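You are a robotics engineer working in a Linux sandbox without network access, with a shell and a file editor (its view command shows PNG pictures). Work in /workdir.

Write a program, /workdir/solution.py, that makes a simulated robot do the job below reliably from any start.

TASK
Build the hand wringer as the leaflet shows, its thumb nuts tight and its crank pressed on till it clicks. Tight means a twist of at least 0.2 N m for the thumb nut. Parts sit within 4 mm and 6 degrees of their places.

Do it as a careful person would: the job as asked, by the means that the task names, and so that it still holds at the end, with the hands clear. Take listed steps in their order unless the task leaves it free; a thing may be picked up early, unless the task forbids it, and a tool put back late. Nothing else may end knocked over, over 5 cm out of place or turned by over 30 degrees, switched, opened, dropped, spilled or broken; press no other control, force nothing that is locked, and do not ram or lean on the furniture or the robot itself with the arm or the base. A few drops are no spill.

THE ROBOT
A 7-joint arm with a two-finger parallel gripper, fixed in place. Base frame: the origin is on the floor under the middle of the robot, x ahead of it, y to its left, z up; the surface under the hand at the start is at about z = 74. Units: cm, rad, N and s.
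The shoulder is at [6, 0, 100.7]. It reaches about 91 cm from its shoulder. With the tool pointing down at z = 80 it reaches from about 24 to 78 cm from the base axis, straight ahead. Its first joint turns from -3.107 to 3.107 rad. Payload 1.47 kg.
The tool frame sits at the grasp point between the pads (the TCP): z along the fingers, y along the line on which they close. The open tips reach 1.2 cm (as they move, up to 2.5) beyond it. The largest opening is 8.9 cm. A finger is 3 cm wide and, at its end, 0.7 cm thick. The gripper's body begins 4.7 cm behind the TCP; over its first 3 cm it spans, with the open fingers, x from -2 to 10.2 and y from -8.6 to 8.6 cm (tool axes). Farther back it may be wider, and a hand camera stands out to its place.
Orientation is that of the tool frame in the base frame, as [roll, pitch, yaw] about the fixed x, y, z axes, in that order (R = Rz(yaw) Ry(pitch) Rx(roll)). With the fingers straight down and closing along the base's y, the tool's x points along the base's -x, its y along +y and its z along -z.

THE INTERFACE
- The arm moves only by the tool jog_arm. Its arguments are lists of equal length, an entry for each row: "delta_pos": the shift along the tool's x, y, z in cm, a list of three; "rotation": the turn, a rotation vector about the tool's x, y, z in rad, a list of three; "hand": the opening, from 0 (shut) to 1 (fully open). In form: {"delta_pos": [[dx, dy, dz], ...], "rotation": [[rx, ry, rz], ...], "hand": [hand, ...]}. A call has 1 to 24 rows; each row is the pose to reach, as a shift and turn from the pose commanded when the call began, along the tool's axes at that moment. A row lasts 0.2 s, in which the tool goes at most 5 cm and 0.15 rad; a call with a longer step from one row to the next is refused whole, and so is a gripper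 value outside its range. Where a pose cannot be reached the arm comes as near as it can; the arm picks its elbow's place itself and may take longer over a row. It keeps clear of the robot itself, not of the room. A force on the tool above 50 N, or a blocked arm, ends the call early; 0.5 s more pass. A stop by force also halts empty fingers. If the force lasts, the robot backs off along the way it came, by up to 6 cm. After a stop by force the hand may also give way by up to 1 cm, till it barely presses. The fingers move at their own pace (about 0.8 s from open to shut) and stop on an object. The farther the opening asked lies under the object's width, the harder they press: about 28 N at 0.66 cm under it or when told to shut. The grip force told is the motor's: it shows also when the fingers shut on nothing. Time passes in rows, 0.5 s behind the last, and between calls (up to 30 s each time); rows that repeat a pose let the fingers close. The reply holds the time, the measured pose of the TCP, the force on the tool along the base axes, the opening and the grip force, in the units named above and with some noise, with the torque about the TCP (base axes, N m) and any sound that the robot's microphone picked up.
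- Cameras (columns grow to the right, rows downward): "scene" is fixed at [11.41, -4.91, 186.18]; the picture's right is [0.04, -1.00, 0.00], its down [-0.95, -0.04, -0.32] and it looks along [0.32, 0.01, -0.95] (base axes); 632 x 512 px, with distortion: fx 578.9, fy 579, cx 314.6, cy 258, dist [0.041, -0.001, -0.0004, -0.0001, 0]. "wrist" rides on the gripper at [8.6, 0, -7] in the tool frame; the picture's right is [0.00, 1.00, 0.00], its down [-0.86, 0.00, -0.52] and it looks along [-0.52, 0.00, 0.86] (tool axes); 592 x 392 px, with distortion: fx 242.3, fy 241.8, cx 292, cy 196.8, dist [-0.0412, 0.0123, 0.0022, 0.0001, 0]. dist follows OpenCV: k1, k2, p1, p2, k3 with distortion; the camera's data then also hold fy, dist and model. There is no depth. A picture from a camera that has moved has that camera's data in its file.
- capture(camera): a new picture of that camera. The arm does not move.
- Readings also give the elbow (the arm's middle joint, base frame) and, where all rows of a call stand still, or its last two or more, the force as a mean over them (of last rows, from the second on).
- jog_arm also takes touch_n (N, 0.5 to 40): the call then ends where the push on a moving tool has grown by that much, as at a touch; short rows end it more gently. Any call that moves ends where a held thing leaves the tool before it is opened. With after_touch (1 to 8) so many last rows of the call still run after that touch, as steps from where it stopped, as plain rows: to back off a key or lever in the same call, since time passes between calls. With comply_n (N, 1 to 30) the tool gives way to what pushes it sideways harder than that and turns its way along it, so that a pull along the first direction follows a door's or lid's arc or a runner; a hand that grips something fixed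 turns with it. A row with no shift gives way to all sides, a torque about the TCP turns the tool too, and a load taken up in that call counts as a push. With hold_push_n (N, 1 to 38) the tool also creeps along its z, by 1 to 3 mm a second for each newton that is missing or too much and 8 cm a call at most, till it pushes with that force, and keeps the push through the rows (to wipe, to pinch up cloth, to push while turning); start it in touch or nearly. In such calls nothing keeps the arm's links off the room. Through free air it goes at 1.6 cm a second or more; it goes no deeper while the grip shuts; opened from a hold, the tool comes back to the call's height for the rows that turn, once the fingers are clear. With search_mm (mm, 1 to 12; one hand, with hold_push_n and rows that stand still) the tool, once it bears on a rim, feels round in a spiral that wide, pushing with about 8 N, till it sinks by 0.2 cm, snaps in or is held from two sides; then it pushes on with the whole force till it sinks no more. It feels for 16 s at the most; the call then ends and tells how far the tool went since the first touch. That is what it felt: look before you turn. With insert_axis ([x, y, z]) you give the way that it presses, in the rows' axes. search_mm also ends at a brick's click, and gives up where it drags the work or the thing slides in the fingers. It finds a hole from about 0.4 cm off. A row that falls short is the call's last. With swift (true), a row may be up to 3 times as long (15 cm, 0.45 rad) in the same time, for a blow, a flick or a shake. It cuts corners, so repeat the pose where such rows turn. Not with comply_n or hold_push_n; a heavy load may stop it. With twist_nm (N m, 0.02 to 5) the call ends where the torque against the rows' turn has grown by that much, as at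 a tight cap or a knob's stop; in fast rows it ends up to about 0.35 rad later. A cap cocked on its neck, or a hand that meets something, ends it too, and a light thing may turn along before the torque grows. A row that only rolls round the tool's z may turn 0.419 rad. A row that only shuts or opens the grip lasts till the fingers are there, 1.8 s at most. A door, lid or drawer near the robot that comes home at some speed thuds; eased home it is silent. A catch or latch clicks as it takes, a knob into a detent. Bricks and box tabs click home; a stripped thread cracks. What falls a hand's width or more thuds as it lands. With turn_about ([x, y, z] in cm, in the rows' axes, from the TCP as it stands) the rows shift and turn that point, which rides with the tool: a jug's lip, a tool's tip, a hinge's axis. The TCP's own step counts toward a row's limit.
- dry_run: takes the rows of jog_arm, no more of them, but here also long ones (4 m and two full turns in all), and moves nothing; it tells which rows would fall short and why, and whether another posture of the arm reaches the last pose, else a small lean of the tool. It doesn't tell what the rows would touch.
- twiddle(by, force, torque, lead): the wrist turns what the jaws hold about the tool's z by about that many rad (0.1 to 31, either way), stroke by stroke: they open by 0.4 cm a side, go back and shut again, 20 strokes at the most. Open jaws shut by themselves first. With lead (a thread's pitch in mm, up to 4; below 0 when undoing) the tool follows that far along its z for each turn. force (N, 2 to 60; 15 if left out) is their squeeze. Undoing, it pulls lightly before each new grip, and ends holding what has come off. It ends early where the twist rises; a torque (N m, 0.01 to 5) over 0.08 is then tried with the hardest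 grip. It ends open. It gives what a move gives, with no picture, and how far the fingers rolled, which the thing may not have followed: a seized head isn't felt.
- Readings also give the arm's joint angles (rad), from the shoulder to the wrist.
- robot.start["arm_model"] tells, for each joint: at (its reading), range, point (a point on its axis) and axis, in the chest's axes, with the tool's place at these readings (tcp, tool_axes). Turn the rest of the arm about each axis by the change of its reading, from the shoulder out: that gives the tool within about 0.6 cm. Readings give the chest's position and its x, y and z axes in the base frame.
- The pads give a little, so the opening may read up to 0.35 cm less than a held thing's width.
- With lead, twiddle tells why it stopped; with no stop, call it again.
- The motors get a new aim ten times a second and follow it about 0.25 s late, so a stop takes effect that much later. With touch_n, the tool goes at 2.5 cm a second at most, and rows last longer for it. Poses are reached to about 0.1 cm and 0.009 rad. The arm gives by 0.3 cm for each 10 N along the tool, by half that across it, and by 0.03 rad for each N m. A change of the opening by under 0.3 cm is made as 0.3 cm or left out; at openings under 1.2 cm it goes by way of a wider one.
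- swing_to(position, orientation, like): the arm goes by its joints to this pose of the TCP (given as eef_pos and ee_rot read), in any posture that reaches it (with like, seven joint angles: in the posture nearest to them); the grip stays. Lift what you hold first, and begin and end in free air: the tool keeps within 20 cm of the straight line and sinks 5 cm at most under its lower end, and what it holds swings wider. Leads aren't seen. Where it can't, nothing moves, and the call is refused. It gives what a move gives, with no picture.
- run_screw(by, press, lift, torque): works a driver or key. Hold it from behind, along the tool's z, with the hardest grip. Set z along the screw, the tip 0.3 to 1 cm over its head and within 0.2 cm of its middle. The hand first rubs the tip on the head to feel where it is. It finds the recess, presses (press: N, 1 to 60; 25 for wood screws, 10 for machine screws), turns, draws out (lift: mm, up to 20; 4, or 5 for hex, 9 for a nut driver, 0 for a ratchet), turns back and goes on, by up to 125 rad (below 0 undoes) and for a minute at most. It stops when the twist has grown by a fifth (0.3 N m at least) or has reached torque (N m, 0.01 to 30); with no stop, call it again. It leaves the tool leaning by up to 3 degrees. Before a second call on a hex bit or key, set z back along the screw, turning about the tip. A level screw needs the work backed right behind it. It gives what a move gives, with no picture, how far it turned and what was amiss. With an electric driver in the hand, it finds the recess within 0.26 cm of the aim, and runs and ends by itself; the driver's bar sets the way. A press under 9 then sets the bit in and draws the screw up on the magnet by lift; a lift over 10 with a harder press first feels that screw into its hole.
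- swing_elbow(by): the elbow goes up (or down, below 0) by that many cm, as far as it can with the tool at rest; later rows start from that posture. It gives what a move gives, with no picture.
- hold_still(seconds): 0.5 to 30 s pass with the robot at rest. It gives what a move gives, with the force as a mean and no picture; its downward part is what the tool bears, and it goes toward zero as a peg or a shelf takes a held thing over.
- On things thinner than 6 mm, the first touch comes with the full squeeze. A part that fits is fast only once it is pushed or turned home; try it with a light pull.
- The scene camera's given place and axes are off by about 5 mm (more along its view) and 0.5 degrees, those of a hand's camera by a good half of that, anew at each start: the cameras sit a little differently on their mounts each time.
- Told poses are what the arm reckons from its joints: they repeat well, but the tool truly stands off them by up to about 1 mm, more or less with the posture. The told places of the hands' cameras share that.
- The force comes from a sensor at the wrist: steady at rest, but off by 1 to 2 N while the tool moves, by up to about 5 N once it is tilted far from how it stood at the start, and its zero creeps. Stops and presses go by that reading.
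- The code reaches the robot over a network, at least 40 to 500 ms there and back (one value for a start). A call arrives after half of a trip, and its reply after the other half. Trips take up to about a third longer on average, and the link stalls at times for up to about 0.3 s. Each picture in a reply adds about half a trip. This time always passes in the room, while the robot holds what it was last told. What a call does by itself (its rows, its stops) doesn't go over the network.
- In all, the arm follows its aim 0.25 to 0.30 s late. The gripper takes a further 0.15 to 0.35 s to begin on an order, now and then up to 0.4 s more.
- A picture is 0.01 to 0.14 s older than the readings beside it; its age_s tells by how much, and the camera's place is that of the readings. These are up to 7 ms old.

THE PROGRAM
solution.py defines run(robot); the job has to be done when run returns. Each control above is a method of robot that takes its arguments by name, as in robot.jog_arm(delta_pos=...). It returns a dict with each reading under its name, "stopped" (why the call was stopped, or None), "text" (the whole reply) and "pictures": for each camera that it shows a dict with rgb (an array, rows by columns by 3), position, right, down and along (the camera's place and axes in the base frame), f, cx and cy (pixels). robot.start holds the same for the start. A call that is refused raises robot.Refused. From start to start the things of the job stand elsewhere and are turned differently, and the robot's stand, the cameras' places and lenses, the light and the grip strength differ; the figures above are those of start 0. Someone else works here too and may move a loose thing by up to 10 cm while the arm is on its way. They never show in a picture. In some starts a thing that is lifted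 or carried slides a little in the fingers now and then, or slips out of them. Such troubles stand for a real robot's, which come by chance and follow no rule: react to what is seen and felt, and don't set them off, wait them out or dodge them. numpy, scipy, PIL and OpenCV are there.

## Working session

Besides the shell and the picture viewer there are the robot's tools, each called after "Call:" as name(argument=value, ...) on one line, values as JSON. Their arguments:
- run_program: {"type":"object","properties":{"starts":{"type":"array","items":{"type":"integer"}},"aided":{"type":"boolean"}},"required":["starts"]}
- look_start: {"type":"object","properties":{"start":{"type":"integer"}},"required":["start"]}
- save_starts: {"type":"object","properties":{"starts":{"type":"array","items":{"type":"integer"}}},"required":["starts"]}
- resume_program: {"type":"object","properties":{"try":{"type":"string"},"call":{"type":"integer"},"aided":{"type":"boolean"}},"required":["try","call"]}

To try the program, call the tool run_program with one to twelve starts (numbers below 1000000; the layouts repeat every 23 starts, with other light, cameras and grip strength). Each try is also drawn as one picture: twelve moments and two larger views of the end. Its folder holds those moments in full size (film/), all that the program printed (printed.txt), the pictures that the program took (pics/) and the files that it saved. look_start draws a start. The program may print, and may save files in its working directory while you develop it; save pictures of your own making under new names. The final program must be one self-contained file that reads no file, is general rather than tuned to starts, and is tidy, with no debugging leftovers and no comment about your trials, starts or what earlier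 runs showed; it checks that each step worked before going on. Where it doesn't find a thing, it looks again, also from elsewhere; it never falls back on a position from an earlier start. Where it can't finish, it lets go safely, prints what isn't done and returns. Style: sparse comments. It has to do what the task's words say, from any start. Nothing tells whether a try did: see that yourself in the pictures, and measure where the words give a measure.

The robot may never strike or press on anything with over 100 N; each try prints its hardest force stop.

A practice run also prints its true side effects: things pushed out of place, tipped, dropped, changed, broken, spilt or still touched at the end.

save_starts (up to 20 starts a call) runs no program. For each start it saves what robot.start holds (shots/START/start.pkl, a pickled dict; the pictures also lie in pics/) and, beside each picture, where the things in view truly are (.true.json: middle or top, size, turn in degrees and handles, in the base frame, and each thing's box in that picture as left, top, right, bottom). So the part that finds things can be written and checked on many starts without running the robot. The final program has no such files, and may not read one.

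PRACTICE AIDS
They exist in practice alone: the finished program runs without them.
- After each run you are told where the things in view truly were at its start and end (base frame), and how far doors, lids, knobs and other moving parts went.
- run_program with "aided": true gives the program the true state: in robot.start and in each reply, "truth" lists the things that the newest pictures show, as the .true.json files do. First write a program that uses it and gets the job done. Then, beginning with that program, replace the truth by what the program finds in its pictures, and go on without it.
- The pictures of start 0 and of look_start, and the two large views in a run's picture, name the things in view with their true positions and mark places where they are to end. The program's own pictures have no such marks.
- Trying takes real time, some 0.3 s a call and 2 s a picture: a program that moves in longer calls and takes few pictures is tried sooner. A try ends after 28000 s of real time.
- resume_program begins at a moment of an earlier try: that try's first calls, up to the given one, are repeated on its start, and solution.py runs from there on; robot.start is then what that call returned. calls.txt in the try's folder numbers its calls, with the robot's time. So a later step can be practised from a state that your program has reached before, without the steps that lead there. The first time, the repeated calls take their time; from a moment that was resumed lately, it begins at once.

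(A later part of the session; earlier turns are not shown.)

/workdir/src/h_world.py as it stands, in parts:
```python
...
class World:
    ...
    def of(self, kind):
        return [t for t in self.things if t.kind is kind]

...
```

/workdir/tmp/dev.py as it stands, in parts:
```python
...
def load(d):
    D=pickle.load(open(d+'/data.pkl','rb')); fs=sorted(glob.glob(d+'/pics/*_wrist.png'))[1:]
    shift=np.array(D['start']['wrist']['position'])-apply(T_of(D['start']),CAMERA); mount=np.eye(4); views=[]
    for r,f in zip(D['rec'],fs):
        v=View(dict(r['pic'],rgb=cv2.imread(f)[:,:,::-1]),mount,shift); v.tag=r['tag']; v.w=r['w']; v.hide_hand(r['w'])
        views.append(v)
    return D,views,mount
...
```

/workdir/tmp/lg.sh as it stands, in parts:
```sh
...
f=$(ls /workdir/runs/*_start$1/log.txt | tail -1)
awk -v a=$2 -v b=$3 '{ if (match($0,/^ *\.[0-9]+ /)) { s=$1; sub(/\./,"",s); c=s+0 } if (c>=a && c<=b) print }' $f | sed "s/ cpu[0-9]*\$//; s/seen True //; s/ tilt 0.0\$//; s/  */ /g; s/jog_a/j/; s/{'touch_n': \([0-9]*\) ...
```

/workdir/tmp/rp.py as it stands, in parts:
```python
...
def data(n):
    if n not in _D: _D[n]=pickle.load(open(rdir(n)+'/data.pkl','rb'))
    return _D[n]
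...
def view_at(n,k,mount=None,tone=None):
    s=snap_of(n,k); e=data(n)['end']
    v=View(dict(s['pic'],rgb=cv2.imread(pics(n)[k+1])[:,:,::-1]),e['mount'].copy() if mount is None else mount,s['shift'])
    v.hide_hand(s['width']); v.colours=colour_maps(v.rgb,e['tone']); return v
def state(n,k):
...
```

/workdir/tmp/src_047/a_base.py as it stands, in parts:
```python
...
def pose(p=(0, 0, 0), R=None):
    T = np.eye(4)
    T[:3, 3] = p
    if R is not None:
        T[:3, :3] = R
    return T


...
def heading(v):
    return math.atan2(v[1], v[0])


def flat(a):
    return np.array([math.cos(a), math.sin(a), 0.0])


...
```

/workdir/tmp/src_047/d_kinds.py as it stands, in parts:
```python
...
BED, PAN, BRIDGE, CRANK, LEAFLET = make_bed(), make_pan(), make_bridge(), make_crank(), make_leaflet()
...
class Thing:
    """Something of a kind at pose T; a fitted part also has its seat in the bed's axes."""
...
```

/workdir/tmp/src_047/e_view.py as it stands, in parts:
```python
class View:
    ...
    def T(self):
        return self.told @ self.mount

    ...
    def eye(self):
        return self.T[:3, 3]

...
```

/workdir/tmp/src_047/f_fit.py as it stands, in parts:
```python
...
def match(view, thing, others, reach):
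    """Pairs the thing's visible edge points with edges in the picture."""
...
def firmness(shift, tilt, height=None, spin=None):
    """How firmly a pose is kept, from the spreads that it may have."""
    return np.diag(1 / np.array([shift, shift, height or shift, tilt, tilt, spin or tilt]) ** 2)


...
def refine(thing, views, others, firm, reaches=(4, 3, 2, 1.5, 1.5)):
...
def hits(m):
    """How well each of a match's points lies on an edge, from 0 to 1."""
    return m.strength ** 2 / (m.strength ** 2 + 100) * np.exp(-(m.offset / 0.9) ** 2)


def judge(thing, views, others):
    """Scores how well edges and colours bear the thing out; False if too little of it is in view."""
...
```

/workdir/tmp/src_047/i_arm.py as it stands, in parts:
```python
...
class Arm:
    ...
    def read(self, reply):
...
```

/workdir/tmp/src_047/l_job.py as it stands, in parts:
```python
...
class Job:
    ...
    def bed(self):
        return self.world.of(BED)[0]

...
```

```bash
cd /workdir && export OMP_NUM_THREADS=1 OPENBLAS_NUM_THREADS=1 && cat tmp/wrap.py | head -70; cat tmp/dev.py | head -20; grep -n "def move_bed" -A10 solution.py; grep -n "^def match" -A40 solution.py; grep -n "def can_stand" -A16 solution.py; grep -n "def get_to" -A45 solution.py
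```

```text
import pickle, time, sys, traceback
np.set_printoptions(precision=2, suppress=True, linewidth=200)
_LOG = open('log.txt', 'w'); _S = dict(depth=0, job=None, pics=0, truth=[], calls=0); _SNAPS = []
_NAMES = {'wringer bed': BED, 'drip pan': PAN, 'pedestal block': PEDESTAL, 'wooden block': WOOD, 'pressure block': PRESSURE, 'drive roller': DRIVE, 'idle roller': IDLE, 'wringer bridge': BRIDGE, 'pressure spring': SPRING, 'thumb nut': NUT}
def L(*a): print(' ' * _S['depth'] + ' '.join(str(x) for x in a), file=_LOG, flush=True)
def _short(s): return (s or '').replace('the force on the tool changed by as much as was asked', 'TOUCH').replace('stopped in row', 'row')[:170]
def _tilt(T): return math.degrees(math.acos(np.clip(T[2, 2], -1, 1)))
def _terr(t):
    c = [(np.linalg.norm(np.array(s['centre']) - t.middle), s) for s in _S['truth'] if _NAMES.get(s['name']) is t.kind or (t.kind is CRANK and 'crank' in s['name'])]
    if not c: return ''
    d, s = min(c, key=lambda x: x[0])
    return 'terr %s tilt %.1f' % (t.middle - np.array(s['centre']), s['tilt'])
def _d(t): return '%s %s yaw %.1f tilt %.1f s%.2f %s' % (t.kind.name, t.middle, math.degrees(heading(t.T[:3, 0])), _tilt(t.T), t.score, _terr(t))
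class _Rec:
    def __init__(s, r): s.r = r; s.start = r.start; s.Refused = r.Refused
    def __getattr__(s, n):
        def f(**k):
            _S['calls'] += 1
            r = getattr(s.r, n)(**k)
            if n == 'capture':
                _S['truth'] = r.get('truth', []); _S['pics'] += 1; _S['pic'] = {a: b for a, b in r['pictures'][k['camera']].items() if a != 'rgb'}
            else:
                o = {a: b for a, b in k.items() if a not in ('delta_pos', 'rotation', 'hand', 'position', 'orientation', 'like')}
                L('.%d' % _S['calls'], n[:5], len(k.get('hand', '')) or '', np.array(k['delta_pos'][-1]) if 'delta_pos' in k else '', o or '', 't%.0f' % r['time'], r['eef_pos'], 'F', r.get('mean force', r['ft_force']), r['moment'], 'w', r['grip_width'], r.get('heard', ''), _short(r['stopped']), *[(a, r[a]) for a in ('fingers rolled', 'strokes') if a in r])
            return r
        return f
def _hook(cls, name, pre=None, post=None):
    f = getattr(cls, name)
    def g(self, *a, **k):
        t0 = time.process_time(); m = pre(self, *a, **k) if pre else None; _S['depth'] += 1
        try: r = f(self, *a, **k)
        except (Trouble, Failure) as e:
            _S['depth'] -= 1
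            if not getattr(e, 'told', 0): L('!!', name, type(e).__name__, e); e.told = 1
            raise
        _S['depth'] -= 1
        if post: L(name, post(self, r, m, *a, **k), 'cpu%.0f' % (time.process_time() - t0))
        return r
    setattr(cls, name, g)
def _state(job):
    w, a, s = job.world, job.arm, job.sight
    return dict(things=[(t.kind.name, t.T, t.score, t.seat, t is a.load) for t in w.things], dropped=[k.name for k in w.fallen], mount=s.mount.copy(), tone=s.tone, shift=s.shift, width=a.width, grasp=a.grasp, reply={k: v for k, v in a.reply.items() if k != 'pictures'}, todo=len(w.todo), holds=[(w.things.index(t), tuple(h)) for t, h in job.holds.items() if t in w.things and h], call=_S['calls'])
def _snap(self, r, m):
    _SNAPS.append(dict(_state(_S['job']), n=_S['pics'], pic=_S['pic'], truth=_S['truth'], by=sys._getframe(2).f_code.co_name)); return '#%d' % _S['pics']
_hook(Sight, 'snap', None, _snap)
_hook(Sight, 'survey', None, lambda s, r, m: 'mount %s %s\n' % (s.mount[:3, 3], np.degrees(rotvec(s.mount[:3, :3]))) + '\n'.join('   ' + _d(t) for t in s.world.things))
_hook(Sight, 'look', lambda s, t: L('look at', _d(t)), lambda s, r, m, t: r and _d(r))
for _n in ('search', 'look_around', 'find_bed'): _hook(Sight, _n, lambda s, *a, _n=_n: L('>', _n, a[:1] and getattr(a[0], 'name', '')), lambda s, r, m, *a: [(t.kind.name[:4], t.middle.round(1).tolist(), round(t.score, 2)) for t in s.world.loose() if a and (t.kind is a[0] or (isinstance(a[0], list) and t.kind in a[0]))])
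_judge = judge
def judge(thing, views, others):
    r = _judge(thing, views, others); _S['judged'] = (thing, r); return r
def _last(T):
    g, ok = _S['judged']; return 'seen %s s%.2f d%s a%s' % (ok, g.score, apply(g.T, g.kind.middle) - apply(T, g.kind.middle), np.degrees(rotvec(g.T[:3, :3] @ T[:3, :3].T)))
_hook(Sight, 'confirm', lambda s, t: t.T, lambda s, r, m, t: '%s %s %s' % (r, _last(m), _terr(t)))
_hook(Sight, 'check_seat', lambda s, t: t.T, lambda s, r, m, t: '%s %s %s' % (bool(r and fits(r.T, t.T)), _last(t.T), _terr(t)))
_hook(Sight, 'track_bed', lambda s, v: s.world.of(BED)[0].T, lambda s, r, m, v: '%s %s' % (r, _last(m)))
_hook(Sight, 'check_load', lambda s, v: s.arm.grasp, lambda s, r, m, v: '%s s%.2f d%s a%s %s' % (r, s.arm.load.score, apply(inv(s.arm.grasp), s.arm.load.kind.middle) - apply(inv(m), s.arm.load.kind.middle), np.degrees(rotvec(s.arm.grasp[:3, :3].T @ m[:3, :3])), _terr(s.arm.load)))
_hook(Sight, 'memorise', lambda s: s.arm.grasp, lambda s, r, m: 'd%s a%s %s' % (apply(inv(s.arm.grasp), s.arm.load.kind.middle) - apply(inv(m), s.arm.load.kind.middle), np.degrees(rotvec(s.arm.grasp[:3, :3].T @ m[:3, :3])), _terr(s.arm.load)))
def _plan(s, p, m, t, *a, **k):
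    if not p: return 'NONE'
    take, put = p; ln = lambda T: math.degrees(math.acos(np.clip(-T[2, 2], -1, 1))) * np.sign(-T[2, 0] + 1e-9)
    return '%.1f+%.1f w%.1f/%.1f/%.1f l%.0f/%.0f p%s drop %.1f' % (take.cost, put.cost, take.width, take.opening, put.opening, ln(t.T @ take.grasp), ln(put.goal @ take.grasp), apply(take.grasp, (0, 0, tip(take.width))).round(1), put.drop)
_hook(Planner, 'plan', None, _plan)
_hook(Job, 'step', lambda s, k, seat: L('STEP', k.name, seat[:3, 3], 'call', _S['calls']), lambda s, r, m, k, seat: 'done')
for _n in ('pick', 'set_down', 'mount', 'lay_aside', 'hang', 'drag', 'wiggle', 'settle_bridge', 'check_nuts'): _hook(Job, _n, lambda s, *a, _n=_n: L('>', _n))
for _n in ('lower', 'start_thread', 'press_on'): _hook(Job, _n, lambda s, T, *a: L('> to', T[:3, 3]), lambda s, r, m, T, *a: '%s left %s' % (r, (s.arm.T - T)[:3, 3]))
_hook(Job, 'tighten', None, lambda s, r, m, n, a: '%s left %s' % (r, (s.arm.T - s.over(n, 99))[:3, 3]))
_init = Job.__init__
import glob,json,pickle,sys,re,time,os
MODS=sorted(glob.glob('/workdir/src/*.py'))
for _m in MODS: exec(compile(open(_m).read(),_m,'exec'))
np.set_printoptions(precision=2,suppress=True,linewidth=170)
RUNS=sorted(glob.glob('/workdir/runs/01[56]_start*'),key=lambda d:int(d.split('start')[1]))
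def rundir(n): return [d for d in RUNS if d.endswith('start%d'%n)][0]
def T_of(r): return pose(r['eef_pos'], Rotation.from_euler('xyz', r['ee_rot']).as_matrix())
def load(d):
    D=pickle.load(open(d+'/data.pkl','rb')); fs=sorted(glob.glob(d+'/pics/*_wrist.png'))[1:]
    shift=np.array(D['start']['wrist']['position'])-apply(T_of(D['start']),CAMERA); mount=np.eye(4); views=[]
    for r,f in zip(D['rec'],fs):
        v=View(dict(r['pic'],rgb=cv2.imread(f)[:,:,::-1]),mount,shift); v.tag=r['tag']; v.w=r['w']; v.hide_hand(r['w'])
        views.append(v)
    return D,views,mount
NAMES={'wringer bed':BED,'drip pan':PAN,'pedestal block':PEDESTAL,'wooden block':WOOD,'pressure block':PRESSURE,'drive roller':DRIVE,'idle roller':IDLE,'wringer bridge':BRIDGE,'pressure spring':SPRING,'thumb nut':NUT}
def draw(v,things,sc=2,others=None):
    im=cv2.resize(v.rgb[:,:,::-1].astype(np.uint8),None,fx=sc,fy=sc,interpolation=cv2.INTER_CUBIC)
    cs,_=cv2.findContours(cv2.resize(v.free.astype(np.uint8),None,fx=sc,fy=sc),cv2.RETR_LIST,cv2.CHAIN_APPROX_NONE); cv2.drawContours(im,cs,-1,(255,255,0),1)
    for t in things:
        p,_=t.kind.edges(apply(inv(t.T),v.eye)); X=apply(t.T,p); ok=apply(inv(v.T),X)[:,2]>2
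1196:    def move_bed(self, T):
1197-        bed = self.of(BED)[0]
1198-        bed.T = T
1199-        for thing in self.things:
1200-            if thing.seat is not None:
1201-                thing.T = T @ thing.seat
1202-
1203-
1204-def placed(T, balls):
1205-    return np.c_[apply(T, balls[:, :3]), balls[:, 3]]
1206-
705:def match(view, thing, others, reach):
706-    """Pairs the thing's visible edge points with edges in the picture."""
707-    points, tangents = thing.kind.edges(apply(inv(thing.T), view.eye))
708-    X, tangents = apply(thing.T, points), tangents @ thing.T[:3, :3].T
709-    Q = apply(inv(view.T), X)
710-    keep = np.flatnonzero(view.inside(view.pixels(Q)) & (Q[:, 2] > 2))
711-    for other in [thing] + in_front(view, thing, others):
712-        if len(keep):
713-            keep = keep[other.entry(X[keep], view.eye - X[keep], -0.06 if other is thing else 0.0) > 1]
714-    if len(keep) < 6:
715-        return None
716-    X, Q = X[keep], Q[keep]
717-    uv = view.pixels(Q)
718-    normal = unit(view.project(X + 0.05 * tangents[keep]) - uv)[:, ::-1] * [1, -1]
719-    strengths, offsets = view.crossings(uv, normal, reach)
720-    best = np.arange(len(uv)), (strengths / (strengths + 25) * np.exp(-(offsets / reach) ** 2)).argmax(1)
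721-    offset, strength = offsets[best], strengths[best]
722-    slope = np.c_[normal, -(normal * Q[:, :2]).sum(1) / Q[:, 2]] * (view.K[0, 0] / Q[:, 2:])
723-    weight = 4 * (strength / (strength + 25)) ** 2 / (1 + (offset / (0.35 * reach)) ** 2) ** 2
724-    world_slope = slope @ view.T[:3, :3].T
725-    return Match(np.c_[world_slope, np.cross(X - thing.middle, world_slope)], -np.c_[slope, np.cross(Q, slope)],
726-                 offset, strength, weight, strengths, uv + offset[:, None] * normal)
727-
728-
729-Match = collections.namedtuple("Match", "by_thing by_camera offset strength weight profile pixel")
730-
731-
732-def lattice(*spans):
733-    """All small motions [shift, turn] on a grid; each span is (direction, half its range, steps)."""
734-    steps = np.meshgrid(*(np.linspace(-half, half, n) for _, half, n in spans))
735-    return np.stack(steps, -1).reshape(-1, len(spans)) @ np.array([d for d, _, _ in spans])
736-
737-
738-def votes(profile, shifts, blur):
739-    """For each column of pixel shifts, how much edge the points then lie on."""
740-    support = ndimage.gaussian_filter1d(profile ** 2 / (profile ** 2 + 400), 2 * blur, axis=1, mode="constant")
741-    support[:, [0, -1]] = 0
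742-    n = support.shape[1]
743-    return np.take_along_axis(support, (2 * shifts + n / 2).astype(np.int32).clip(0, n - 1), 1).sum(0)
744-
745-
1298:    def can_stand(self, T):
1299-        q = self.kin.solve(T, self.q)
1300-        return q is not None and self.room(T, q) >= 2.0
1301-
1302-    @staticmethod
1303-    def stations(A, B):
1304-        far, angle = apart(A, B)
1305-        return [between(A, B, f) for f in np.linspace(0, 1, int(max(far / 2.5, angle / 0.12)) + 2)]
1306-
1307-    def clear_line(self, A, B, margin):
1308-        needed = min(margin, self.room(A) - 0.15, self.room(B) - 0.15)
1309-        return all(self.room(T) >= needed for T in self.stations(A, B)[1:-1])
1310-
1311-    def steer(self, T):
1312-        """Goes straight to T: fast in the open, feeling its way near things."""
1313-        poses = self.stations(self.aim, T)
1314-        near = np.array([self.room(P) < 2.0 for P in poses])
1384:    def get_to(self, T):
1385-        try:
1386-            self.travel(T)
1387-        except NoWay:
1388-            return False
1389-        return True
1390-
1391-    def cross(self, T):
1392-        for height in np.arange(min(self.aim[2, 3], T[2, 3]), TABLE + 45, 3.0):
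1393-            (A, _), (B, b) = self.gate(self.aim, height), self.gate(T, height)
1394-            if A is None or B is None:
1395-                continue
1396-            stops = self.sweep(self.kin.descend(A, self.q, self.q, 0.0, True), b)
1397-            if stops:
1398-                if apart(self.aim, A)[0] > 0.01:
1399-                    self.steer(A)
1400-                for stop in stops[:-1] + [(B, b)]:
1401-                    self.swing(*stop)
1402-                return
1403-        raise NoWay("there is no free way")
1404-
1405-
1406-def eye_pose(target, yaw, tilt, distance):
1407-    """The tool pose that shows `target` from `distance`, the camera facing `yaw` and tilted up by `tilt`."""
1408-    R = downward(yaw, tilt - CAMERA_TILT)
1409-    ray = flat(yaw) * math.sin(tilt - 0.1) - UP * math.cos(tilt - 0.1)
1410-    return pose(np.asarray(target) - distance * ray - R @ CAMERA, R)
1411-
1412-
1413-def fits(T, seat, angle=0.1):
1414-    return all(np.less(apart(T, seat), (0.33, angle)))
1415-
1416-
1417-class Sight:
1418-    """Takes pictures with the hand's camera and keeps the world up to date."""
1419-
1420-    def __init__(self, robot, arm, world):
1421-        self.robot, self.arm, self.world = robot, arm, world
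1422-        self.mount, self.tone, self.searches = np.eye(4), None, 0
1423-        self.recent, self.likenesses, self.grasp = [], [], None
1424-        self.shift = np.array(robot.start["pictures"]["wrist"]["position"]) - apply(arm.T, CAMERA)
1425-        scene = robot.start["pictures"]["scene"]
1426-        eye, along = np.array(scene["position"]), np.array(scene["along"])
1427-        self.centre = eye + along * (TABLE - eye[2]) / along[2]
1428-
1429-    def snap(self):
```

```bash
cd /workdir && export OMP_NUM_THREADS=1 OPENBLAS_NUM_THREADS=1 && cat > tmp/stand.py <<'EOF'
exec(open('/workdir/tmp/rp.py').read())
def whole(view, world, D):
    things=[Thing(t.kind, D@t.T) if (t.kind is BED or t.seat is not None) else t for t in world.things]
    parts=[n for n,t in zip(things,world.things) if t.kind is BED or t.seat is not None]
    met=cnt=0; per=[]
    for p in parts:
        m=match(view,p,[o for o in things if o is not p],1.5)
        if m:
            met+=hits(m).sum()*p.kind.step; cnt+=len(m.offset)*p.kind.step
    return met/max(cnt,1e-6),cnt
for folder in sorted(glob.glob('/workdir/runs/047_*'))[int(sys.argv[1])::2]:
    n=os.path.basename(folder)
    if not os.path.exists(folder+'/data.pkl'): continue
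    for s in data(n)['snaps']:
        if s['by']!='line_up': continue
        k=s['n']; j=state(n,k); v=view_at(n,k); w=j.world; bed=w.of(BED)[0]
        others=[t for t in w.things if t is not bed]
        g=Thing(BED,bed.T); refine(g,[v],others,firmness(0.04,1e-4,0.04,0.002))
        ok=judge(g,[v],others)
        if ok and g.score>=0.25: continue
        m=match(v,g,others,1.5)
        frac=len(m.offset)/len(BED.points) if m else 0
        h=hits(m).mean() if m else 0
        base=whole(v,w,np.eye(4))
        sh=[max(whole(v,w,pose(d*flat(a)))[0] for a in heading(bed.T[:3,0])+np.arange(4)*math.pi/2) for d in (0.3,1,3)]
        print(n[9:],k,j.arm.load.kind.name[:8],'judged',ok,'s%.2f'%g.score,'frac %.2f hit %.2f'%(frac,h),'d',(g.middle-bed.middle).round(2),'whole %.2f len %.0f'%base,'shifted',np.round(sh,2),flush=True)
EOF
(python tmp/stand.py 0 > tmp/st0.txt 2>&1 & python tmp/stand.py 1 > tmp/st1.txt 2>&1; wait); cat tmp/st0.txt tmp/st1.txt
```

```text
460004 95 bridge judged False s0.00 frac 0.21 hit 0.92 d [ 0.07 -0.05  0.04] whole 0.47 len 108 shifted [0.43 0.38 0.45]
460004 97 bridge judged False s0.00 frac 0.23 hit 0.72 d [ 0.06 -0.06 -0.02] whole 0.41 len 109 shifted [0.42 0.37 0.43]
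460004 103 thumb nu judged False s0.00 frac 0.24 hit 0.81 d [ 0.06 -0.    0.  ] whole 0.47 len 268 shifted [0.48 0.31 0.28]
460004 105 thumb nu judged False s0.00 frac 0.23 hit 0.63 d [ 0.05 -0.12  0.01] whole 0.29 len 267 shifted [0.4  0.27 0.26]
460004 117 thumb nu judged False s0.00 frac 0.22 hit 0.92 d [-0.04 -0.07  0.01] whole 0.43 len 214 shifted [0.34 0.27 0.25]
460004 119 thumb nu judged False s0.00 frac 0.22 hit 0.93 d [ 0.03 -0.07  0.01] whole 0.37 len 215 shifted [0.41 0.27 0.22]
460004 125 thumb nu judged False s0.00 frac 0.23 hit 0.46 d [ 0.01  0.01 -0.01] whole 0.28 len 256 shifted [0.33 0.27 0.24]
460004 127 thumb nu judged False s0.00 frac 0.23 hit 0.57 d [ 0.02  0.   -0.01] whole 0.33 len 257 shifted [0.36 0.3  0.26]
460004 137 crank judged False s0.00 frac 0.05 hit 0.45 d [-0.  0. -0.] whole 0.20 len 47 shifted [0.25 0.14 0.09]
460004 143 crank judged False s0.00 frac 0.05 hit 0.45 d [-0.  0.  0.] whole 0.20 len 51 shifted [0.23 0.13 0.09]
920000 17 drip pan judged False s0.00 frac 0.15 hit 0.95 d [-0.01  0.03 -0.01] whole 0.83 len 31 shifted [0.42 0.33 0.31]
920000 19 drip pan judged False s0.00 frac 0.16 hit 0.94 d [ 0.01  0.03 -0.  ] whole 0.72 len 34 shifted [0.3  0.28 0.25]
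920000 37 drive ro judged False s0.00 frac 0.19 hit 0.80 d [0.02 0.02 0.  ] whole 0.73 len 39 shifted [0.7  0.65 0.75]
920000 39 drive ro judged False s0.00 frac 0.18 hit 0.65 d [-0.03 -0.03 -0.03] whole 0.51 len 39 shifted [0.45 0.41 0.43]
920000 114 spring judged False s0.00 frac 0.11 hit 0.63 d [-0.    0.02  0.02] whole 0.44 len 109 shifted [0.36 0.29 0.22]
920000 121 spring judged False s0.00 frac 0.11 hit 0.66 d [-0.01  0.02 -0.01] whole 0.43 len 109 shifted [0.4  0.29 0.24]
920000 122 spring judged False s0.00 frac 0.11 hit 0.65 d [-0.01  0.04  0.02] whole 0.42 len 122 shifted [0.38 0.32 0.23]
920000 146 thumb nu judged False s0.00 frac 0.22 hit 0.68 d [0.02 0.07 0.01] whole 0.49 len 310 shifted [0.41 0.35 0.3 ]
920000 148 thumb nu judged False s0.00 frac 0.23 hit 0.73 d [0.   0.08 0.  ] whole 0.46 len 312 shifted [0.4  0.34 0.3 ]
920000 170 crank judged False s0.00 frac 0.12 hit 0.81 d [-0.    0.03  0.03] whole 0.60 len 62 shifted [0.56 0.38 0.29]
920000 176 crank judged False s0.00 frac 0.12 hit 0.81 d [-0.03  0.03  0.05] whole 0.52 len 59 shifted [0.53 0.43 0.29]
920002 17 drip pan judged False s0.00 frac 0.10 hit 0.94 d [-0.01  0.    0.01] whole 0.93 len 21 shifted [0.37 0.96 0.3 ]
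920002 19 drip pan judged False s0.00 frac 0.10 hit 0.95 d [-0.   -0.01  0.  ] whole 0.90 len 22 shifted [0.38 0.97 0.22]
920002 37 drive ro judged False s0.00 frac 0.18 hit 0.83 d [0.03 0.03 0.02] whole 0.70 len 37 shifted [0.62 0.53 0.64]
920002 39 drive ro judged False s0.00 frac 0.18 hit 0.84 d [0.05 0.04 0.  ] whole 0.59 len 37 shifted [0.57 0.43 0.48]
920002 75 spring judged False s0.00 frac 0.23 hit 0.63 d [-0.03  0.01 -0.  ] whole 0.51 len 204 shifted [0.4  0.37 0.35]
920002 77 spring judged False s0.00 frac 0.22 hit 0.66 d [-0.06  0.01  0.  ] whole 0.45 len 203 shifted [0.39 0.35 0.31]
920002 142 crank judged False s0.00 frac 0.13 hit 0.84 d [-0.09 -0.04  0.02] whole 0.42 len 66 shifted [0.43 0.31 0.27]
920002 148 crank judged False s0.00 frac 0.12 hit 0.80 d [-0.08 -0.05  0.01] whole 0.42 len 66 shifted [0.42 0.3  0.26]
920005 17 drip pan judged False s0.00 frac 0.10 hit 0.91 d [0.02 0.01 0.  ] whole 0.79 len 22 shifted [0.33 0.3  0.25]
920005 19 drip pan judged False s0.00 frac 0.10 hit 0.90 d [-0.02  0.01  0.  ] whole 0.87 len 23 shifted [0.34 0.42 0.31]
920005 37 drive ro judged False s0.00 frac 0.07 hit 0.59 d [-0.01  0.01 -0.03] whole 0.47 len 14 shifted [0.38 0.4  0.16]
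920005 39 drive ro judged False s0.00 frac 0.06 hit 0.49 d [ 0.01  0.01 -0.01] whole 0.40 len 14 shifted [0.52 0.33 0.11]
920005 57 idle rol judged False s0.00 frac 0.23 hit 0.60 d [ 0.   -0.01 -0.01] whole 0.55 len 91 shifted [0.34 0.29 0.19]
920005 59 idle rol judged False s0.00 frac 0.23 hit 0.42 d [0.06 0.03 0.02] whole 0.35 len 91 shifted [0.42 0.23 0.13]
920005 140 crank judged False s0.00 frac 0.03 hit 0.82 d [-0.01  0.02 -0.01] whole 0.40 len 46 shifted [0.3  0.27 0.23]
920005 146 crank judged False s0.00 frac 0.03 hit 0.80 d [-0.    0.01 -0.  ] whole 0.42 len 44 shifted [0.31 0.28 0.18]
920007 17 drip pan judged False s0.00 frac 0.19 hit 0.79 d [-0.02  0.02  0.  ] whole 0.75 len 38 shifted [0.36 0.32 0.21]
920007 19 drip pan judged False s0.00 frac 0.19 hit 0.76 d [-0.04  0.03  0.02] whole 0.58 len 37 shifted [0.27 0.29 0.19]
920007 37 drive ro judged False s0.00 frac 0.06 hit 0.61 d [-0.01  0.01 -0.03] whole 0.54 len 14 shifted [0.47 0.37 0.14]
920007 39 drive ro judged False s0.00 frac 0.06 hit 0.64 d [-0.01 -0.   -0.01] whole 0.60 len 14 shifted [0.54 0.39 0.25]
920009 129 crank judged False s0.00 frac 0.13 hit 0.82 d [ 0.04 -0.04  0.07] whole 0.46 len 65 shifted [0.52 0.35 0.28]
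920009 135 crank judged False s0.00 frac 0.12 hit 0.82 d [ 0.03 -0.04  0.06] whole 0.49 len 63 shifted [0.5  0.38 0.25]
460011 17 drip pan judged False s0.00 frac 0.16 hit 0.89 d [-0.02  0.   -0.  ] whole 0.84 len 32 shifted [0.24 0.32 0.25]
460011 19 drip pan judged False s0.00 frac 0.16 hit 0.90 d [-0.03  0.01  0.01] whole 0.75 len 32 shifted [0.23 0.29 0.24]
460011 104 bridge judged False s0.00 frac 0.22 hit 0.92 d [0.   0.03 0.04] whole 0.71 len 101 shifted [0.49 0.52 0.6 ]
460011 106 bridge judged False s0.00 frac 0.22 hit 0.92 d [ 0.   -0.03  0.03] whole 0.61 len 102 shifted [0.49 0.49 0.55]
460011 112 thumb nu judged False s0.00 frac 0.25 hit 0.63 d [-0.01 -0.01  0.02] whole 0.52 len 242 shifted [0.43 0.4  0.34]
460011 114 thumb nu judged False s0.00 frac 0.25 hit 0.60 d [-0.    0.03  0.  ] whole 0.38 len 242 shifted [0.35 0.3  0.26]
460011 122 thumb nu judged False s0.00 frac 0.20 hit 0.69 d [ 0.02 -0.03  0.01] whole 0.59 len 272 shifted [0.39 0.31 0.28]
460011 124 thumb nu judged False s0.00 frac 0.19 hit 0.72 d [ 0.02 -0.04 -0.  ] whole 0.59 len 270 shifted [0.4  0.3  0.27]
460011 125 thumb nu judged False s0.00 frac 0.20 hit 0.70 d [ 0.02 -0.03  0.01] whole 0.60 len 272 shifted [0.41 0.33 0.28]
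460011 132 thumb nu judged False s0.00 frac 0.24 hit 0.59 d [-0.   -0.06 -0.01] whole 0.53 len 310 shifted [0.45 0.35 0.27]
460011 134 thumb nu judged False s0.00 frac 0.24 hit 0.69 d [ 0.01 -0.06 -0.01] whole 0.58 len 311 shifted [0.45 0.36 0.3 ]
460011 146 thumb nu judged False s0.00 frac 0.18 hit 0.69 d [ 0.   -0.08 -0.01] whole 0.48 len 306 shifted [0.38 0.32 0.32]
460011 148 thumb nu judged False s0.00 frac 0.17 hit 0.68 d [ 0.   -0.07 -0.  ] whole 0.50 len 305 shifted [0.37 0.34 0.31]
460011 158 crank judged False s0.00 frac 0.03 hit 0.58 d [-0.  0.  0.] whole 0.42 len 51 shifted [0.32 0.29 0.15]
460011 164 crank judged False s0.00 frac 0.03 hit 0.50 d [ 0. -0. -0.] whole 0.44 len 51 shifted [0.32 0.26 0.18]
920001 19 drip pan judged False s0.00 frac 0.09 hit 0.95 d [-0.01  0.01 -0.  ] whole 0.93 len 20 shifted [0.35 0.4  0.38]
920001 21 drip pan judged False s0.00 frac 0.10 hit 0.94 d [-0.01 -0.01  0.01] whole 0.84 len 20 shifted [0.32 0.37 0.33]
920001 39 drive ro judged False s0.00 frac 0.18 hit 0.80 d [-0.05 -0.03 -0.  ] whole 0.57 len 38 shifted [0.59 0.55 0.55]
920001 41 drive ro judged False s0.00 frac 0.19 hit 0.79 d [-0.06 -0.04  0.03] whole 0.42 len 38 shifted [0.46 0.4  0.41]
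920001 103 bridge judged False s0.00 frac 0.21 hit 0.97 d [-0.09 -0.07  0.02] whole 0.43 len 71 shifted [0.41 0.3  0.25]
920001 105 bridge judged False s0.00 frac 0.21 hit 0.97 d [-0.07 -0.06  0.02] whole 0.58 len 71 shifted [0.56 0.4  0.33]
920001 141 crank judged False s0.00 frac 0.03 hit 0.71 d [-0.01 -0.02  0.  ] whole 0.41 len 49 shifted [0.42 0.26 0.17]
920001 147 crank judged False s0.00 frac 0.03 hit 0.53 d [-0.   -0.01  0.01] whole 0.38 len 50 shifted [0.37 0.28 0.17]
920003 17 drip pan judged False s0.00 frac 0.21 hit 0.91 d [ 0.   -0.02 -0.  ] whole 0.86 len 43 shifted [0.28 0.38 0.36]
920003 19 drip pan judged False s0.00 frac 0.20 hit 0.87 d [-0.02  0.01  0.01] whole 0.81 len 43 shifted [0.25 0.33 0.29]
920003 37 drive ro judged False s0.00 frac 0.23 hit 0.74 d [ 0.   -0.04 -0.  ] whole 0.66 len 50 shifted [0.58 0.66 0.7 ]
920003 39 drive ro judged False s0.00 frac 0.24 hit 0.68 d [-0.01  0.   -0.01] whole 0.65 len 50 shifted [0.54 0.6  0.6 ]
920003 150 crank judged False s0.00 frac 0.03 hit 0.73 d [ 0.   -0.    0.01] whole 0.39 len 45 shifted [0.37 0.31 0.26]
920003 156 crank judged False s0.00 frac 0.03 hit 0.69 d [ 0.   -0.01  0.02] whole 0.35 len 44 shifted [0.37 0.27 0.27]
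920006 118 thumb nu judged False s0.00 frac 0.21 hit 0.73 d [-0.02 -0.04  0.01] whole 0.50 len 281 shifted [0.46 0.44 0.39]
920006 120 thumb nu judged False s0.00 frac 0.21 hit 0.85 d [ 0.04  0.05 -0.  ] whole 0.56 len 279 shifted [0.43 0.37 0.35]
920006 126 thumb nu judged False s0.00 frac 0.21 hit 0.80 d [-0.05  0.05  0.03] whole 0.43 len 231 shifted [0.37 0.34 0.31]
920006 128 thumb nu judged False s0.00 frac 0.21 hit 0.87 d [-0.05  0.05  0.03] whole 0.48 len 231 shifted [0.41 0.36 0.32]
920006 145 crank judged False s0.00 frac 0.08 hit 0.51 d [-0.03 -0.01 -0.  ] whole 0.27 len 65 shifted [0.38 0.22 0.18]
920006 151 crank judged False s0.00 frac 0.08 hit 0.49 d [-0.   -0.02 -0.  ] whole 0.23 len 64 shifted [0.27 0.19 0.16]
920008 17 drip pan judged False s0.00 frac 0.12 hit 0.97 d [0.03 0.03 0.  ] whole 0.81 len 25 shifted [0.28 0.29 0.33]
920008 19 drip pan judged False s0.00 frac 0.11 hit 0.97 d [-0.01  0.02  0.  ] whole 0.85 len 23 shifted [0.33 0.31 0.29]
920008 66 wooden b judged False s0.00 frac 0.15 hit 0.95 d [ 0.01 -0.02  0.  ] whole 0.76 len 88 shifted [0.8  0.69 0.41]
920008 68 wooden b judged False s0.00 frac 0.19 hit 0.88 d [-0.02  0.06  0.01] whole 0.42 len 90 shifted [0.52 0.42 0.25]
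920008 139 thumb nu judged False s0.00 frac 0.25 hit 0.72 d [-0.   -0.04  0.01] whole 0.55 len 243 shifted [0.48 0.44 0.38]
920008 141 thumb nu judged False s0.00 frac 0.25 hit 0.72 d [-0.    0.05 -0.03] whole 0.41 len 243 shifted [0.43 0.36 0.32]
920008 147 thumb nu judged False s0.00 frac 0.19 hit 0.88 d [-0.11  0.03  0.03] whole 0.33 len 265 shifted [0.41 0.29 0.29]
920008 149 thumb nu judged False s0.00 frac 0.20 hit 0.82 d [0.02 0.07 0.  ] whole 0.48 len 269 shifted [0.48 0.31 0.3 ]
920008 172 thumb nu judged False s0.00 frac 0.20 hit 0.85 d [-0.05  0.04  0.03] whole 0.40 len 224 shifted [0.34 0.33 0.29]
920008 175 thumb nu judged False s0.00 frac 0.20 hit 0.87 d [-0.03  0.08  0.02] whole 0.38 len 223 shifted [0.34 0.33 0.29]
920008 176 thumb nu judged False s0.00 frac 0.20 hit 0.86 d [-0.03  0.07  0.02] whole 0.42 len 224 shifted [0.37 0.36 0.32]
920008 179 thumb nu judged False s0.00 frac 0.20 hit 0.88 d [-0.02  0.06  0.02] whole 0.42 len 223 shifted [0.37 0.36 0.33]
920008 180 thumb nu judged False s0.00 frac 0.20 hit 0.84 d [-0.02  0.08  0.01] whole 0.43 len 223 shifted [0.38 0.37 0.34]
920008 183 thumb nu judged False s0.00 frac 0.20 hit 0.84 d [-0.02  0.09  0.01] whole 0.42 len 224 shifted [0.37 0.36 0.34]
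920008 184 thumb nu judged False s0.00 frac 0.20 hit 0.84 d [-0.03  0.09  0.02] whole 0.45 len 224 shifted [0.4  0.4  0.35]
920008 187 thumb nu judged False s0.00 frac 0.20 hit 0.88 d [-0.02  0.07  0.02] whole 0.40 len 224 shifted [0.35 0.35 0.32]
920008 188 thumb nu judged False s0.00 frac 0.20 hit 0.84 d [-0.03  0.06  0.02] whole 0.39 len 223 shifted [0.35 0.34 0.3 ]
920008 191 thumb nu judged False s0.00 frac 0.20 hit 0.86 d [-0.03  0.08  0.02] whole 0.41 len 224 shifted [0.36 0.36 0.34]
920008 192 thumb nu judged False s0.00 frac 0.20 hit 0.85 d [-0.03  0.08  0.02] whole 0.42 len 223 shifted [0.37 0.36 0.32]
920008 195 thumb nu judged False s0.00 frac 0.20 hit 0.84 d [-0.03  0.08  0.02] whole 0.44 len 225 shifted [0.38 0.37 0.34]
920008 206 thumb nu judged False s0.00 frac 0.21 hit 0.66 d [ 0.03 -0.06 -0.02] whole 0.33 len 204 shifted [0.37 0.28 0.29]
920008 209 thumb nu judged False s0.00 frac 0.21 hit 0.38 d [ 0.   -0.01 -0.03] whole 0.35 len 201 shifted [0.37 0.29 0.31]
920008 219 crank judged False s0.00 frac 0.05 hit 0.95 d [ 0.04 -0.01 -0.01] whole 0.51 len 48 shifted [0.19 0.12 0.07]
920008 225 crank judged False s0.00 frac 0.05 hit 0.96 d [ 0.05 -0.01 -0.01] whole 0.41 len 52 shifted [0.2  0.11 0.08]
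920008 226 crank judged False s0.00 frac 0.04 hit 0.96 d [ 0.04 -0.   -0.01] whole 0.37 len 37 shifted [0.16 0.09 0.06]
920010 17 drip pan judged False s0.00 frac 0.15 hit 0.97 d [-0.    0.01 -0.01] whole 0.96 len 31 shifted [0.32 0.32 0.33]
920010 19 drip pan judged False s0.00 frac 0.15 hit 0.96 d [-0.01 -0.02 -0.  ] whole 0.84 len 31 shifted [0.29 0.37 0.33]
920010 37 drive ro judged False s0.00 frac 0.19 hit 0.89 d [-0.03  0.02 -0.04] whole 0.79 len 38 shifted [0.81 0.82 0.8 ]
920010 39 drive ro judged False s0.00 frac 0.18 hit 0.88 d [-0.02  0.   -0.02] whole 0.83 len 38 shifted [0.8  0.81 0.83]
920010 135 crank judged False s0.00 frac 0.11 hit 0.82 d [ 0.   -0.01  0.01] whole 0.62 len 56 shifted [0.57 0.38 0.3 ]
920010 142 crank judged False s0.00 frac 0.11 hit 0.86 d [ 0.02 -0.01  0.01] whole 0.62 len 55 shifted [0.57 0.33 0.31]
```

```bash
cd /workdir && for r in 920008 460011 920000; do echo == $r; grep -n "STEP\|track_bed\|start_thread\|lower \|press_on\|find_bed\|!!\|^ *snap" runs/047_start$r/log.txt | awk '/STEP spring/{p=1} p' | cut -c1-150 | grep -v "cpu0$^" | head -150 | sed 's/cpu[0-9]*//' | awk '{ $1=""; print }' | grep -v "^ snap" | cut -c1-110 ; done | head -330
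```

```text
== 920008
 spring [-11.5 -3. 13. ] call 322
 track_bed True seen True s0.62 d[-0.02 0.01 0. ] a[-0. 0. -0.02]
 lower True left [ 0.04 -0.02 0.86]
 track_bed True seen True s0.63 d[ 0.03 -0. -0.02] a[-0. 0. 0.06]
 spring [11.5 3. 13. ] call 349
 !! mount Lost the spring slipped out of the fingers
 track_bed True seen True s0.75 d[ 0.01 -0.01 -0. ] a[-0. 0. -0.05]
 lower True left [-0.07 0.15 0.19]
 track_bed True seen True s0.70 d[-0. -0.01 0.01] a[-0. 0. -0.03]
 spring [-11.5 3. 13. ] call 400
 track_bed True seen True s0.74 d[ 0.05 -0.03 0.01] a[-0. -0. -0.02]
 lower True left [0.02 0.04 0.08]
 track_bed True seen True s0.74 d[0.02 0. 0.02] a[-0. -0. -0.]
 spring [11.5 -3. 13. ] call 425
 track_bed True seen True s0.69 d[-0.06 0.01 0.01] a[0. 0. 0.08]
 lower True left [0.08 0.08 0.06]
 track_bed True seen True s0.73 d[-0. -0.01 0.01] a[0. 0. 0.01]
 bridge [ 0. 0. 15.4] call 450
 track_bed True seen True s0.92 d[-0. 0.03 0.01] a[ 0. 0. -0.01]
 lower True left [0.06 0.01 0.02]
 track_bed True seen True s0.85 d[-0. 0.01 0.02] a[ 0. 0. -0.02]
 thumb nut [-11.5 -3. 16.2] call 474
 track_bed True seen True s0.69 d[0.02 0.01 0. ] a[0. 0. 0.01]
 start_thread True left [0.06 0.02 0.89]
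 track_bed True seen True s0.70 d[ 0.01 -0.01 -0. ] a[ 0. -0. 0.04]
 thumb nut [11.5 3. 16.2] call 507
 track_bed False seen False s0.00 d[-0. -0.04 0.01] a[-0. 0. -0.03]
 > find_bed ()
 track_bed True seen True s0.77 d[-0. -0.06 -0.02] a[-0. 0. 0.02]
 find_bed []
 track_bed False seen False s0.00 d[-0. 0.05 -0.03] a[ 0. 0. -0.06]
 start_thread True left [-0.02 -0.12 0.72]
 track_bed True seen True s0.78 d[-0.06 -0.05 -0.04] a[-0. 0. -0.]
 thumb nut [-11.5 3. 16.2] call 545
 track_bed False seen False s0.00 d[-0.11 0.03 0.03] a[0. 0. 0.09]
 > find_bed ()
 track_bed True seen True s0.80 d[0.07 0.04 0.02] a[ 0. -0. -0.01]
 find_bed []
 track_bed False seen False s0.00 d[0.02 0.07 0. ] a[ 0. -0. 0.09]
 start_thread True left [-0.05 -0.09 0.81]
 track_bed True seen True s0.82 d[ 0.01 -0.02 0.01] a[-0. 0. -0.03]
 thumb nut [11.5 -3. 16.2] call 585
 !! mount Lost the thumb nut slipped out of the fingers
 track_bed False seen False s0.00 d[-0.05 0.04 0.03] a[ 0. 0. -0.05]
 > find_bed ()
 track_bed False seen False s0.00 d[ 0. -0.01 -0.01] a[-0. 0. -0.03]
 track_bed True seen True s0.79 d[-0.03 -0.04 0.02] a[-0. 0. 0.06]
 find_bed []
 track_bed False seen False s0.00 d[-0.03 0.08 0.02] a[ 0. 0. -0.06]
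 start_thread False left [ 0.03 -0.07 1.34]
 track_bed False seen False s0.00 d[-0.03 0.07 0.02] a[ 0. 0. -0.09]
 > find_bed ()
 track_bed False seen False s0.00 d[-0. 0.01 -0.02] a[ 0. 0. -0.03]
 track_bed True seen True s0.83 d[-0.02 -0.01 0. ] a[-0. -0. 0.]
 find_bed []
 track_bed False seen False s0.00 d[-0.02 0.06 0.02] a[ 0. 0. -0.08]
 start_thread False left [-0.02 -0.01 1.41]
 track_bed False seen False s0.00 d[-0.02 0.08 0.01] a[ 0. 0. -0.1]
 > find_bed ()
 track_bed False seen False s0.00 d[-0. 0.03 -0.01] a[ 0. 0. -0.05]
== 460011
 spring [-11.5 -3. 13. ] call 260
 track_bed True seen True s0.62 d[ 0.01 -0.06 0. ] a[-0. 0. -0.11]
 lower True left [ 0.03 -0.01 0.08]
 track_bed True seen True s0.65 d[-0. -0.01 0. ] a[-0. -0. -0.05]
 spring [11.5 3. 13. ] call 286
 track_bed True seen True s0.41 d[-0.02 0.05 -0. ] a[ 0. -0. 0.18]
 lower True left [0.06 0.02 0.11]
 track_bed True seen True s0.51 d[0.02 0.01 0.04] a[ 0. -0. -0.05]
 spring [-11.5 3. 13. ] call 311
 track_bed True seen True s0.48 d[-0.04 0.03 0. ] a[ 0. 0. -0.11]
 lower True left [ 0.03 -0.08 0.08]
 track_bed True seen True s0.56 d[ 0.01 0.04 -0. ] a[0. 0. 0.02]
 spring [11.5 -3. 13. ] call 337
 !! pick Trouble the spring has been moved
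 track_bed True seen True s0.64 d[ 0.04 -0.08 0.03] a[-0. 0. 0.17]
 lower True left [ 0.02 -0.08 0.03]
 track_bed True seen True s0.64 d[ 0.01 -0.02 0.02] a[0. 0. 0.02]
 bridge [ 0. 0. 15.4] call 395
 track_bed False seen False s0.00 d[0. 0.03 0.04] a[ 0. -0. 0.]
 > find_bed ()
 track_bed True seen True s0.42 d[-0.02 0.07 -0.01] a[ 0. -0. 0.12]
 find_bed []
 track_bed False seen False s0.00 d[ 0. -0.03 0.03] a[-0. -0. -0.08]
 lower True left [0.03 0.02 0.1 ]
 track_bed True seen True s0.64 d[ 0.05 -0.02 0.06] a[-0. 0. 0.01]
 thumb nut [-11.5 -3. 16.2] call 433
 track_bed False seen False s0.00 d[-0.01 -0.01 0.02] a[-0. 0. -0.01]
 > find_bed ()
 track_bed True seen True s0.46 d[-0. -0.05 -0.01] a[-0. 0. -0.02]
 find_bed []
 track_bed False seen False s0.00 d[-0. 0.03 0. ] a[ 0. -0. -0.04]
 start_thread True left [-0.06 -0.05 0.74]
 track_bed True seen True s0.46 d[ 0. -0.01 0. ] a[-0. -0. 0.01]
 thumb nut [11.5 3. 16.2] call 475
 track_bed True seen True s0.67 d[0.03 0.05 0.01] a[ 0. -0. 0.03]
 start_thread False left [ 0.05 -0.01 1.37]
 track_bed True seen True s0.61 d[0.01 0. 0. ] a[ 0. -0. -0.03]
 track_bed False seen False s0.00 d[ 0.02 -0.03 0.01] a[-0. -0. -0.05]
 > find_bed ()
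 track_bed True seen True s0.40 d[-0.01 0.03 0.01] a[ 0. -0. -0.05]
 find_bed []
 track_bed False seen False s0.00 d[ 0.02 -0.04 -0. ] a[ 0. -0. -0.05]
 start_thread False left [-0.1 -0.13 1.29]
 track_bed False seen False s0.00 d[ 0.02 -0.03 0.01] a[ 0. -0. -0.02]
 > find_bed ()
 track_bed True seen True s0.40 d[-0.03 0.02 0.01] a[ 0. -0. -0.06]
 find_bed []
 !! mount Trouble the thumb nut has slid in the fingers
 track_bed False seen False s0.00 d[-0. -0.06 -0.01] a[-0. 0. -0.02]
 > find_bed ()
 track_bed True seen True s0.47 d[ 0.01 0.01 -0. ] a[ 0. -0. 0.]
 find_bed []
 track_bed False seen False s0.00 d[ 0.01 -0.06 -0.01] a[-0. -0. -0.01]
 start_thread True left [-0.04 -0.19 0.84]
 track_bed True seen True s0.58 d[-0.01 0.01 -0.02] a[-0. 0. -0.12]
 thumb nut [-11.5 3. 16.2] call 585
 track_bed True seen True s0.58 d[-0.01 -0.04 0.01] a[-0. 0. 0.15]
 start_thread True left [ 0.03 -0.07 0.76]
 track_bed True seen True s0.78 d[ 0.01 0.03 -0. ] a[ 0. -0. -0.17]
 thumb nut [11.5 -3. 16.2] call 619
 track_bed False seen False s0.00 d[ 0. -0.08 -0.01] a[-0. 0. -0.14]
 > find_bed ()
 track_bed True seen True s0.51 d[ 0.02 0.01 -0. ] a[ 0. 0. -0.08]
 find_bed []
 track_bed False seen False s0.00 d[ 0. -0.07 -0. ] a[-0. 0. -0.13]
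 start_thread True left [-0.06 -0.16 0.68]
 track_bed True seen True s0.64 d[-0.02 0.08 0.02] a[0. 0. 0.03]
 track_bed False seen False s0.00 d[-0.01 -0.05 0.01] a[-0. 0. 0.01]
== 920000
 spring [-11.5 -3. 13. ] call 294
 track_bed True seen True s0.64 d[-0.06 -0.04 -0. ] a[-0. 0. -0.05]
 lower True left [0.04 0. 0.12]
 track_bed True seen True s0.69 d[-0.04 -0.01 -0.01] a[ 0. 0. -0.1]
 spring [11.5 3. 13. ] call 320
 track_bed True seen True s0.68 d[-0.03 -0. 0.02] a[-0. 0. -0.02]
 lower True left [0.09 0.04 0.1 ]
 track_bed True seen True s0.64 d[ 0.01 -0.02 -0.02] a[-0. 0. -0.02]
 spring [-11.5 3. 13. ] call 345
 !! mount Lost the spring slipped out of the fingers
 !! pick Lost the spring slipped out of the fingers
 track_bed False seen False s0.00 d[-0. 0.02 0.02] a[ 0. 0. -0.01]
 > find_bed ()
 track_bed False seen False s0.00 d[ 0.02 0.01 -0.02] a[-0. 0. -0.02]
 track_bed False seen False s0.00 d[-0.01 0.01 -0.03] a[-0. -0. 0.01]
 find_bed []
 track_bed False seen False s0.00 d[-0.01 0.02 -0.01] a[-0. -0. -0.01]
 track_bed False seen False s0.00 d[-0.01 0.04 0.02] a[-0. 0. -0.02]
 lower True left [ 0.03 -0.01 0.76]
 track_bed False seen False s0.00 d[-0.01 0.02 0.05] a[ 0. 0. -0.01]
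 spring [11.5 -3. 13. ] call 432
 track_bed True seen True s0.67 d[ 0.06 -0.02 0.01] a[-0. -0. 0.11]
 lower True left [0.06 0.01 0.02]
 track_bed True seen True s0.70 d[-0. -0.02 -0.02] a[0. 0. 0.01]
 bridge [ 0. 0. 15.4] call 460
 track_bed True seen True s0.91 d[0.05 0.06 0.01] a[ 0. -0. -0.01]
 lower True left [ 0.05 0.01 -0.04]
 track_bed True seen True s0.82 d[0.03 0.02 0.04] a[-0. 0. -0.02]
 thumb nut [-11.5 -3. 16.2] call 484
 track_bed True seen True s0.78 d[-0.05 -0.03 -0.01] a[-0. 0. 0.06]
 start_thread True left [0.05 0.01 0.79]
 track_bed True seen True s0.71 d[-0.03 0.01 0.02] a[0. 0. 0.03]
 thumb nut [11.5 3. 16.2] call 520
 track_bed False seen False s0.00 d[0.02 0.07 0.01] a[ 0. -0. 0.03]
 > find_bed ()
 track_bed True seen True s0.53 d[-0.03 -0. 0.01] a[-0. -0. 0.06]
 find_bed []
 track_bed False seen False s0.00 d[ 0. 0.08 -0. ] a[ 0. -0. 0.01]
 start_thread True left [-0. 0.04 0.72]
 track_bed True seen True s0.59 d[ 0.08 -0.01 -0. ] a[-0. -0. -0.05]
 thumb nut [-11.5 3. 16.2] call 564
 track_bed True seen True s0.70 d[ 0. 0.06 -0.03] a[0. 0. 0.07]
 start_thread True left [0.04 0.01 0.61]
 track_bed True seen True s0.91 d[-0.01 -0.01 0.01] a[ 0. -0. -0.05]
 thumb nut [11.5 -3. 16.2] call 596
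 track_bed True seen True s0.75 d[ 0. -0.03 -0.02] a[-0. 0. -0.1]
 start_thread True left [0.02 0.05 0.63]
 track_bed True seen True s0.61 d[ 0.03 -0.05 0.01] a[-0. 0. -0.02]
 track_bed True seen True s0.91 d[-0.03 -0.02 -0.02] a[-0. 0. 0.06]
 track_bed True seen True s0.59 d[-0.04 -0.02 0.02] a[-0. 0. -0.]
 track_bed True seen True s0.86 d[0.06 0.07 0. ] a[ 0. -0. -0.05]
 track_bed True seen True s0.86 d[0.01 0. 0.01] a[0. 0. 0.06]
 crank [15.1 0. 7.1] call 664
 track_bed False seen False s0.00 d[-0. 0.03 0.03] a[-0. -0. 0.03]
 > find_bed ()
 track_bed False seen False s0.00 d[-0.01 -0.04 -0.02] a[ 0. 0. -0.01]
 track_bed False seen False s0.00 d[0. 0. 0.] a[0. 0. 0.]
 find_bed []
```

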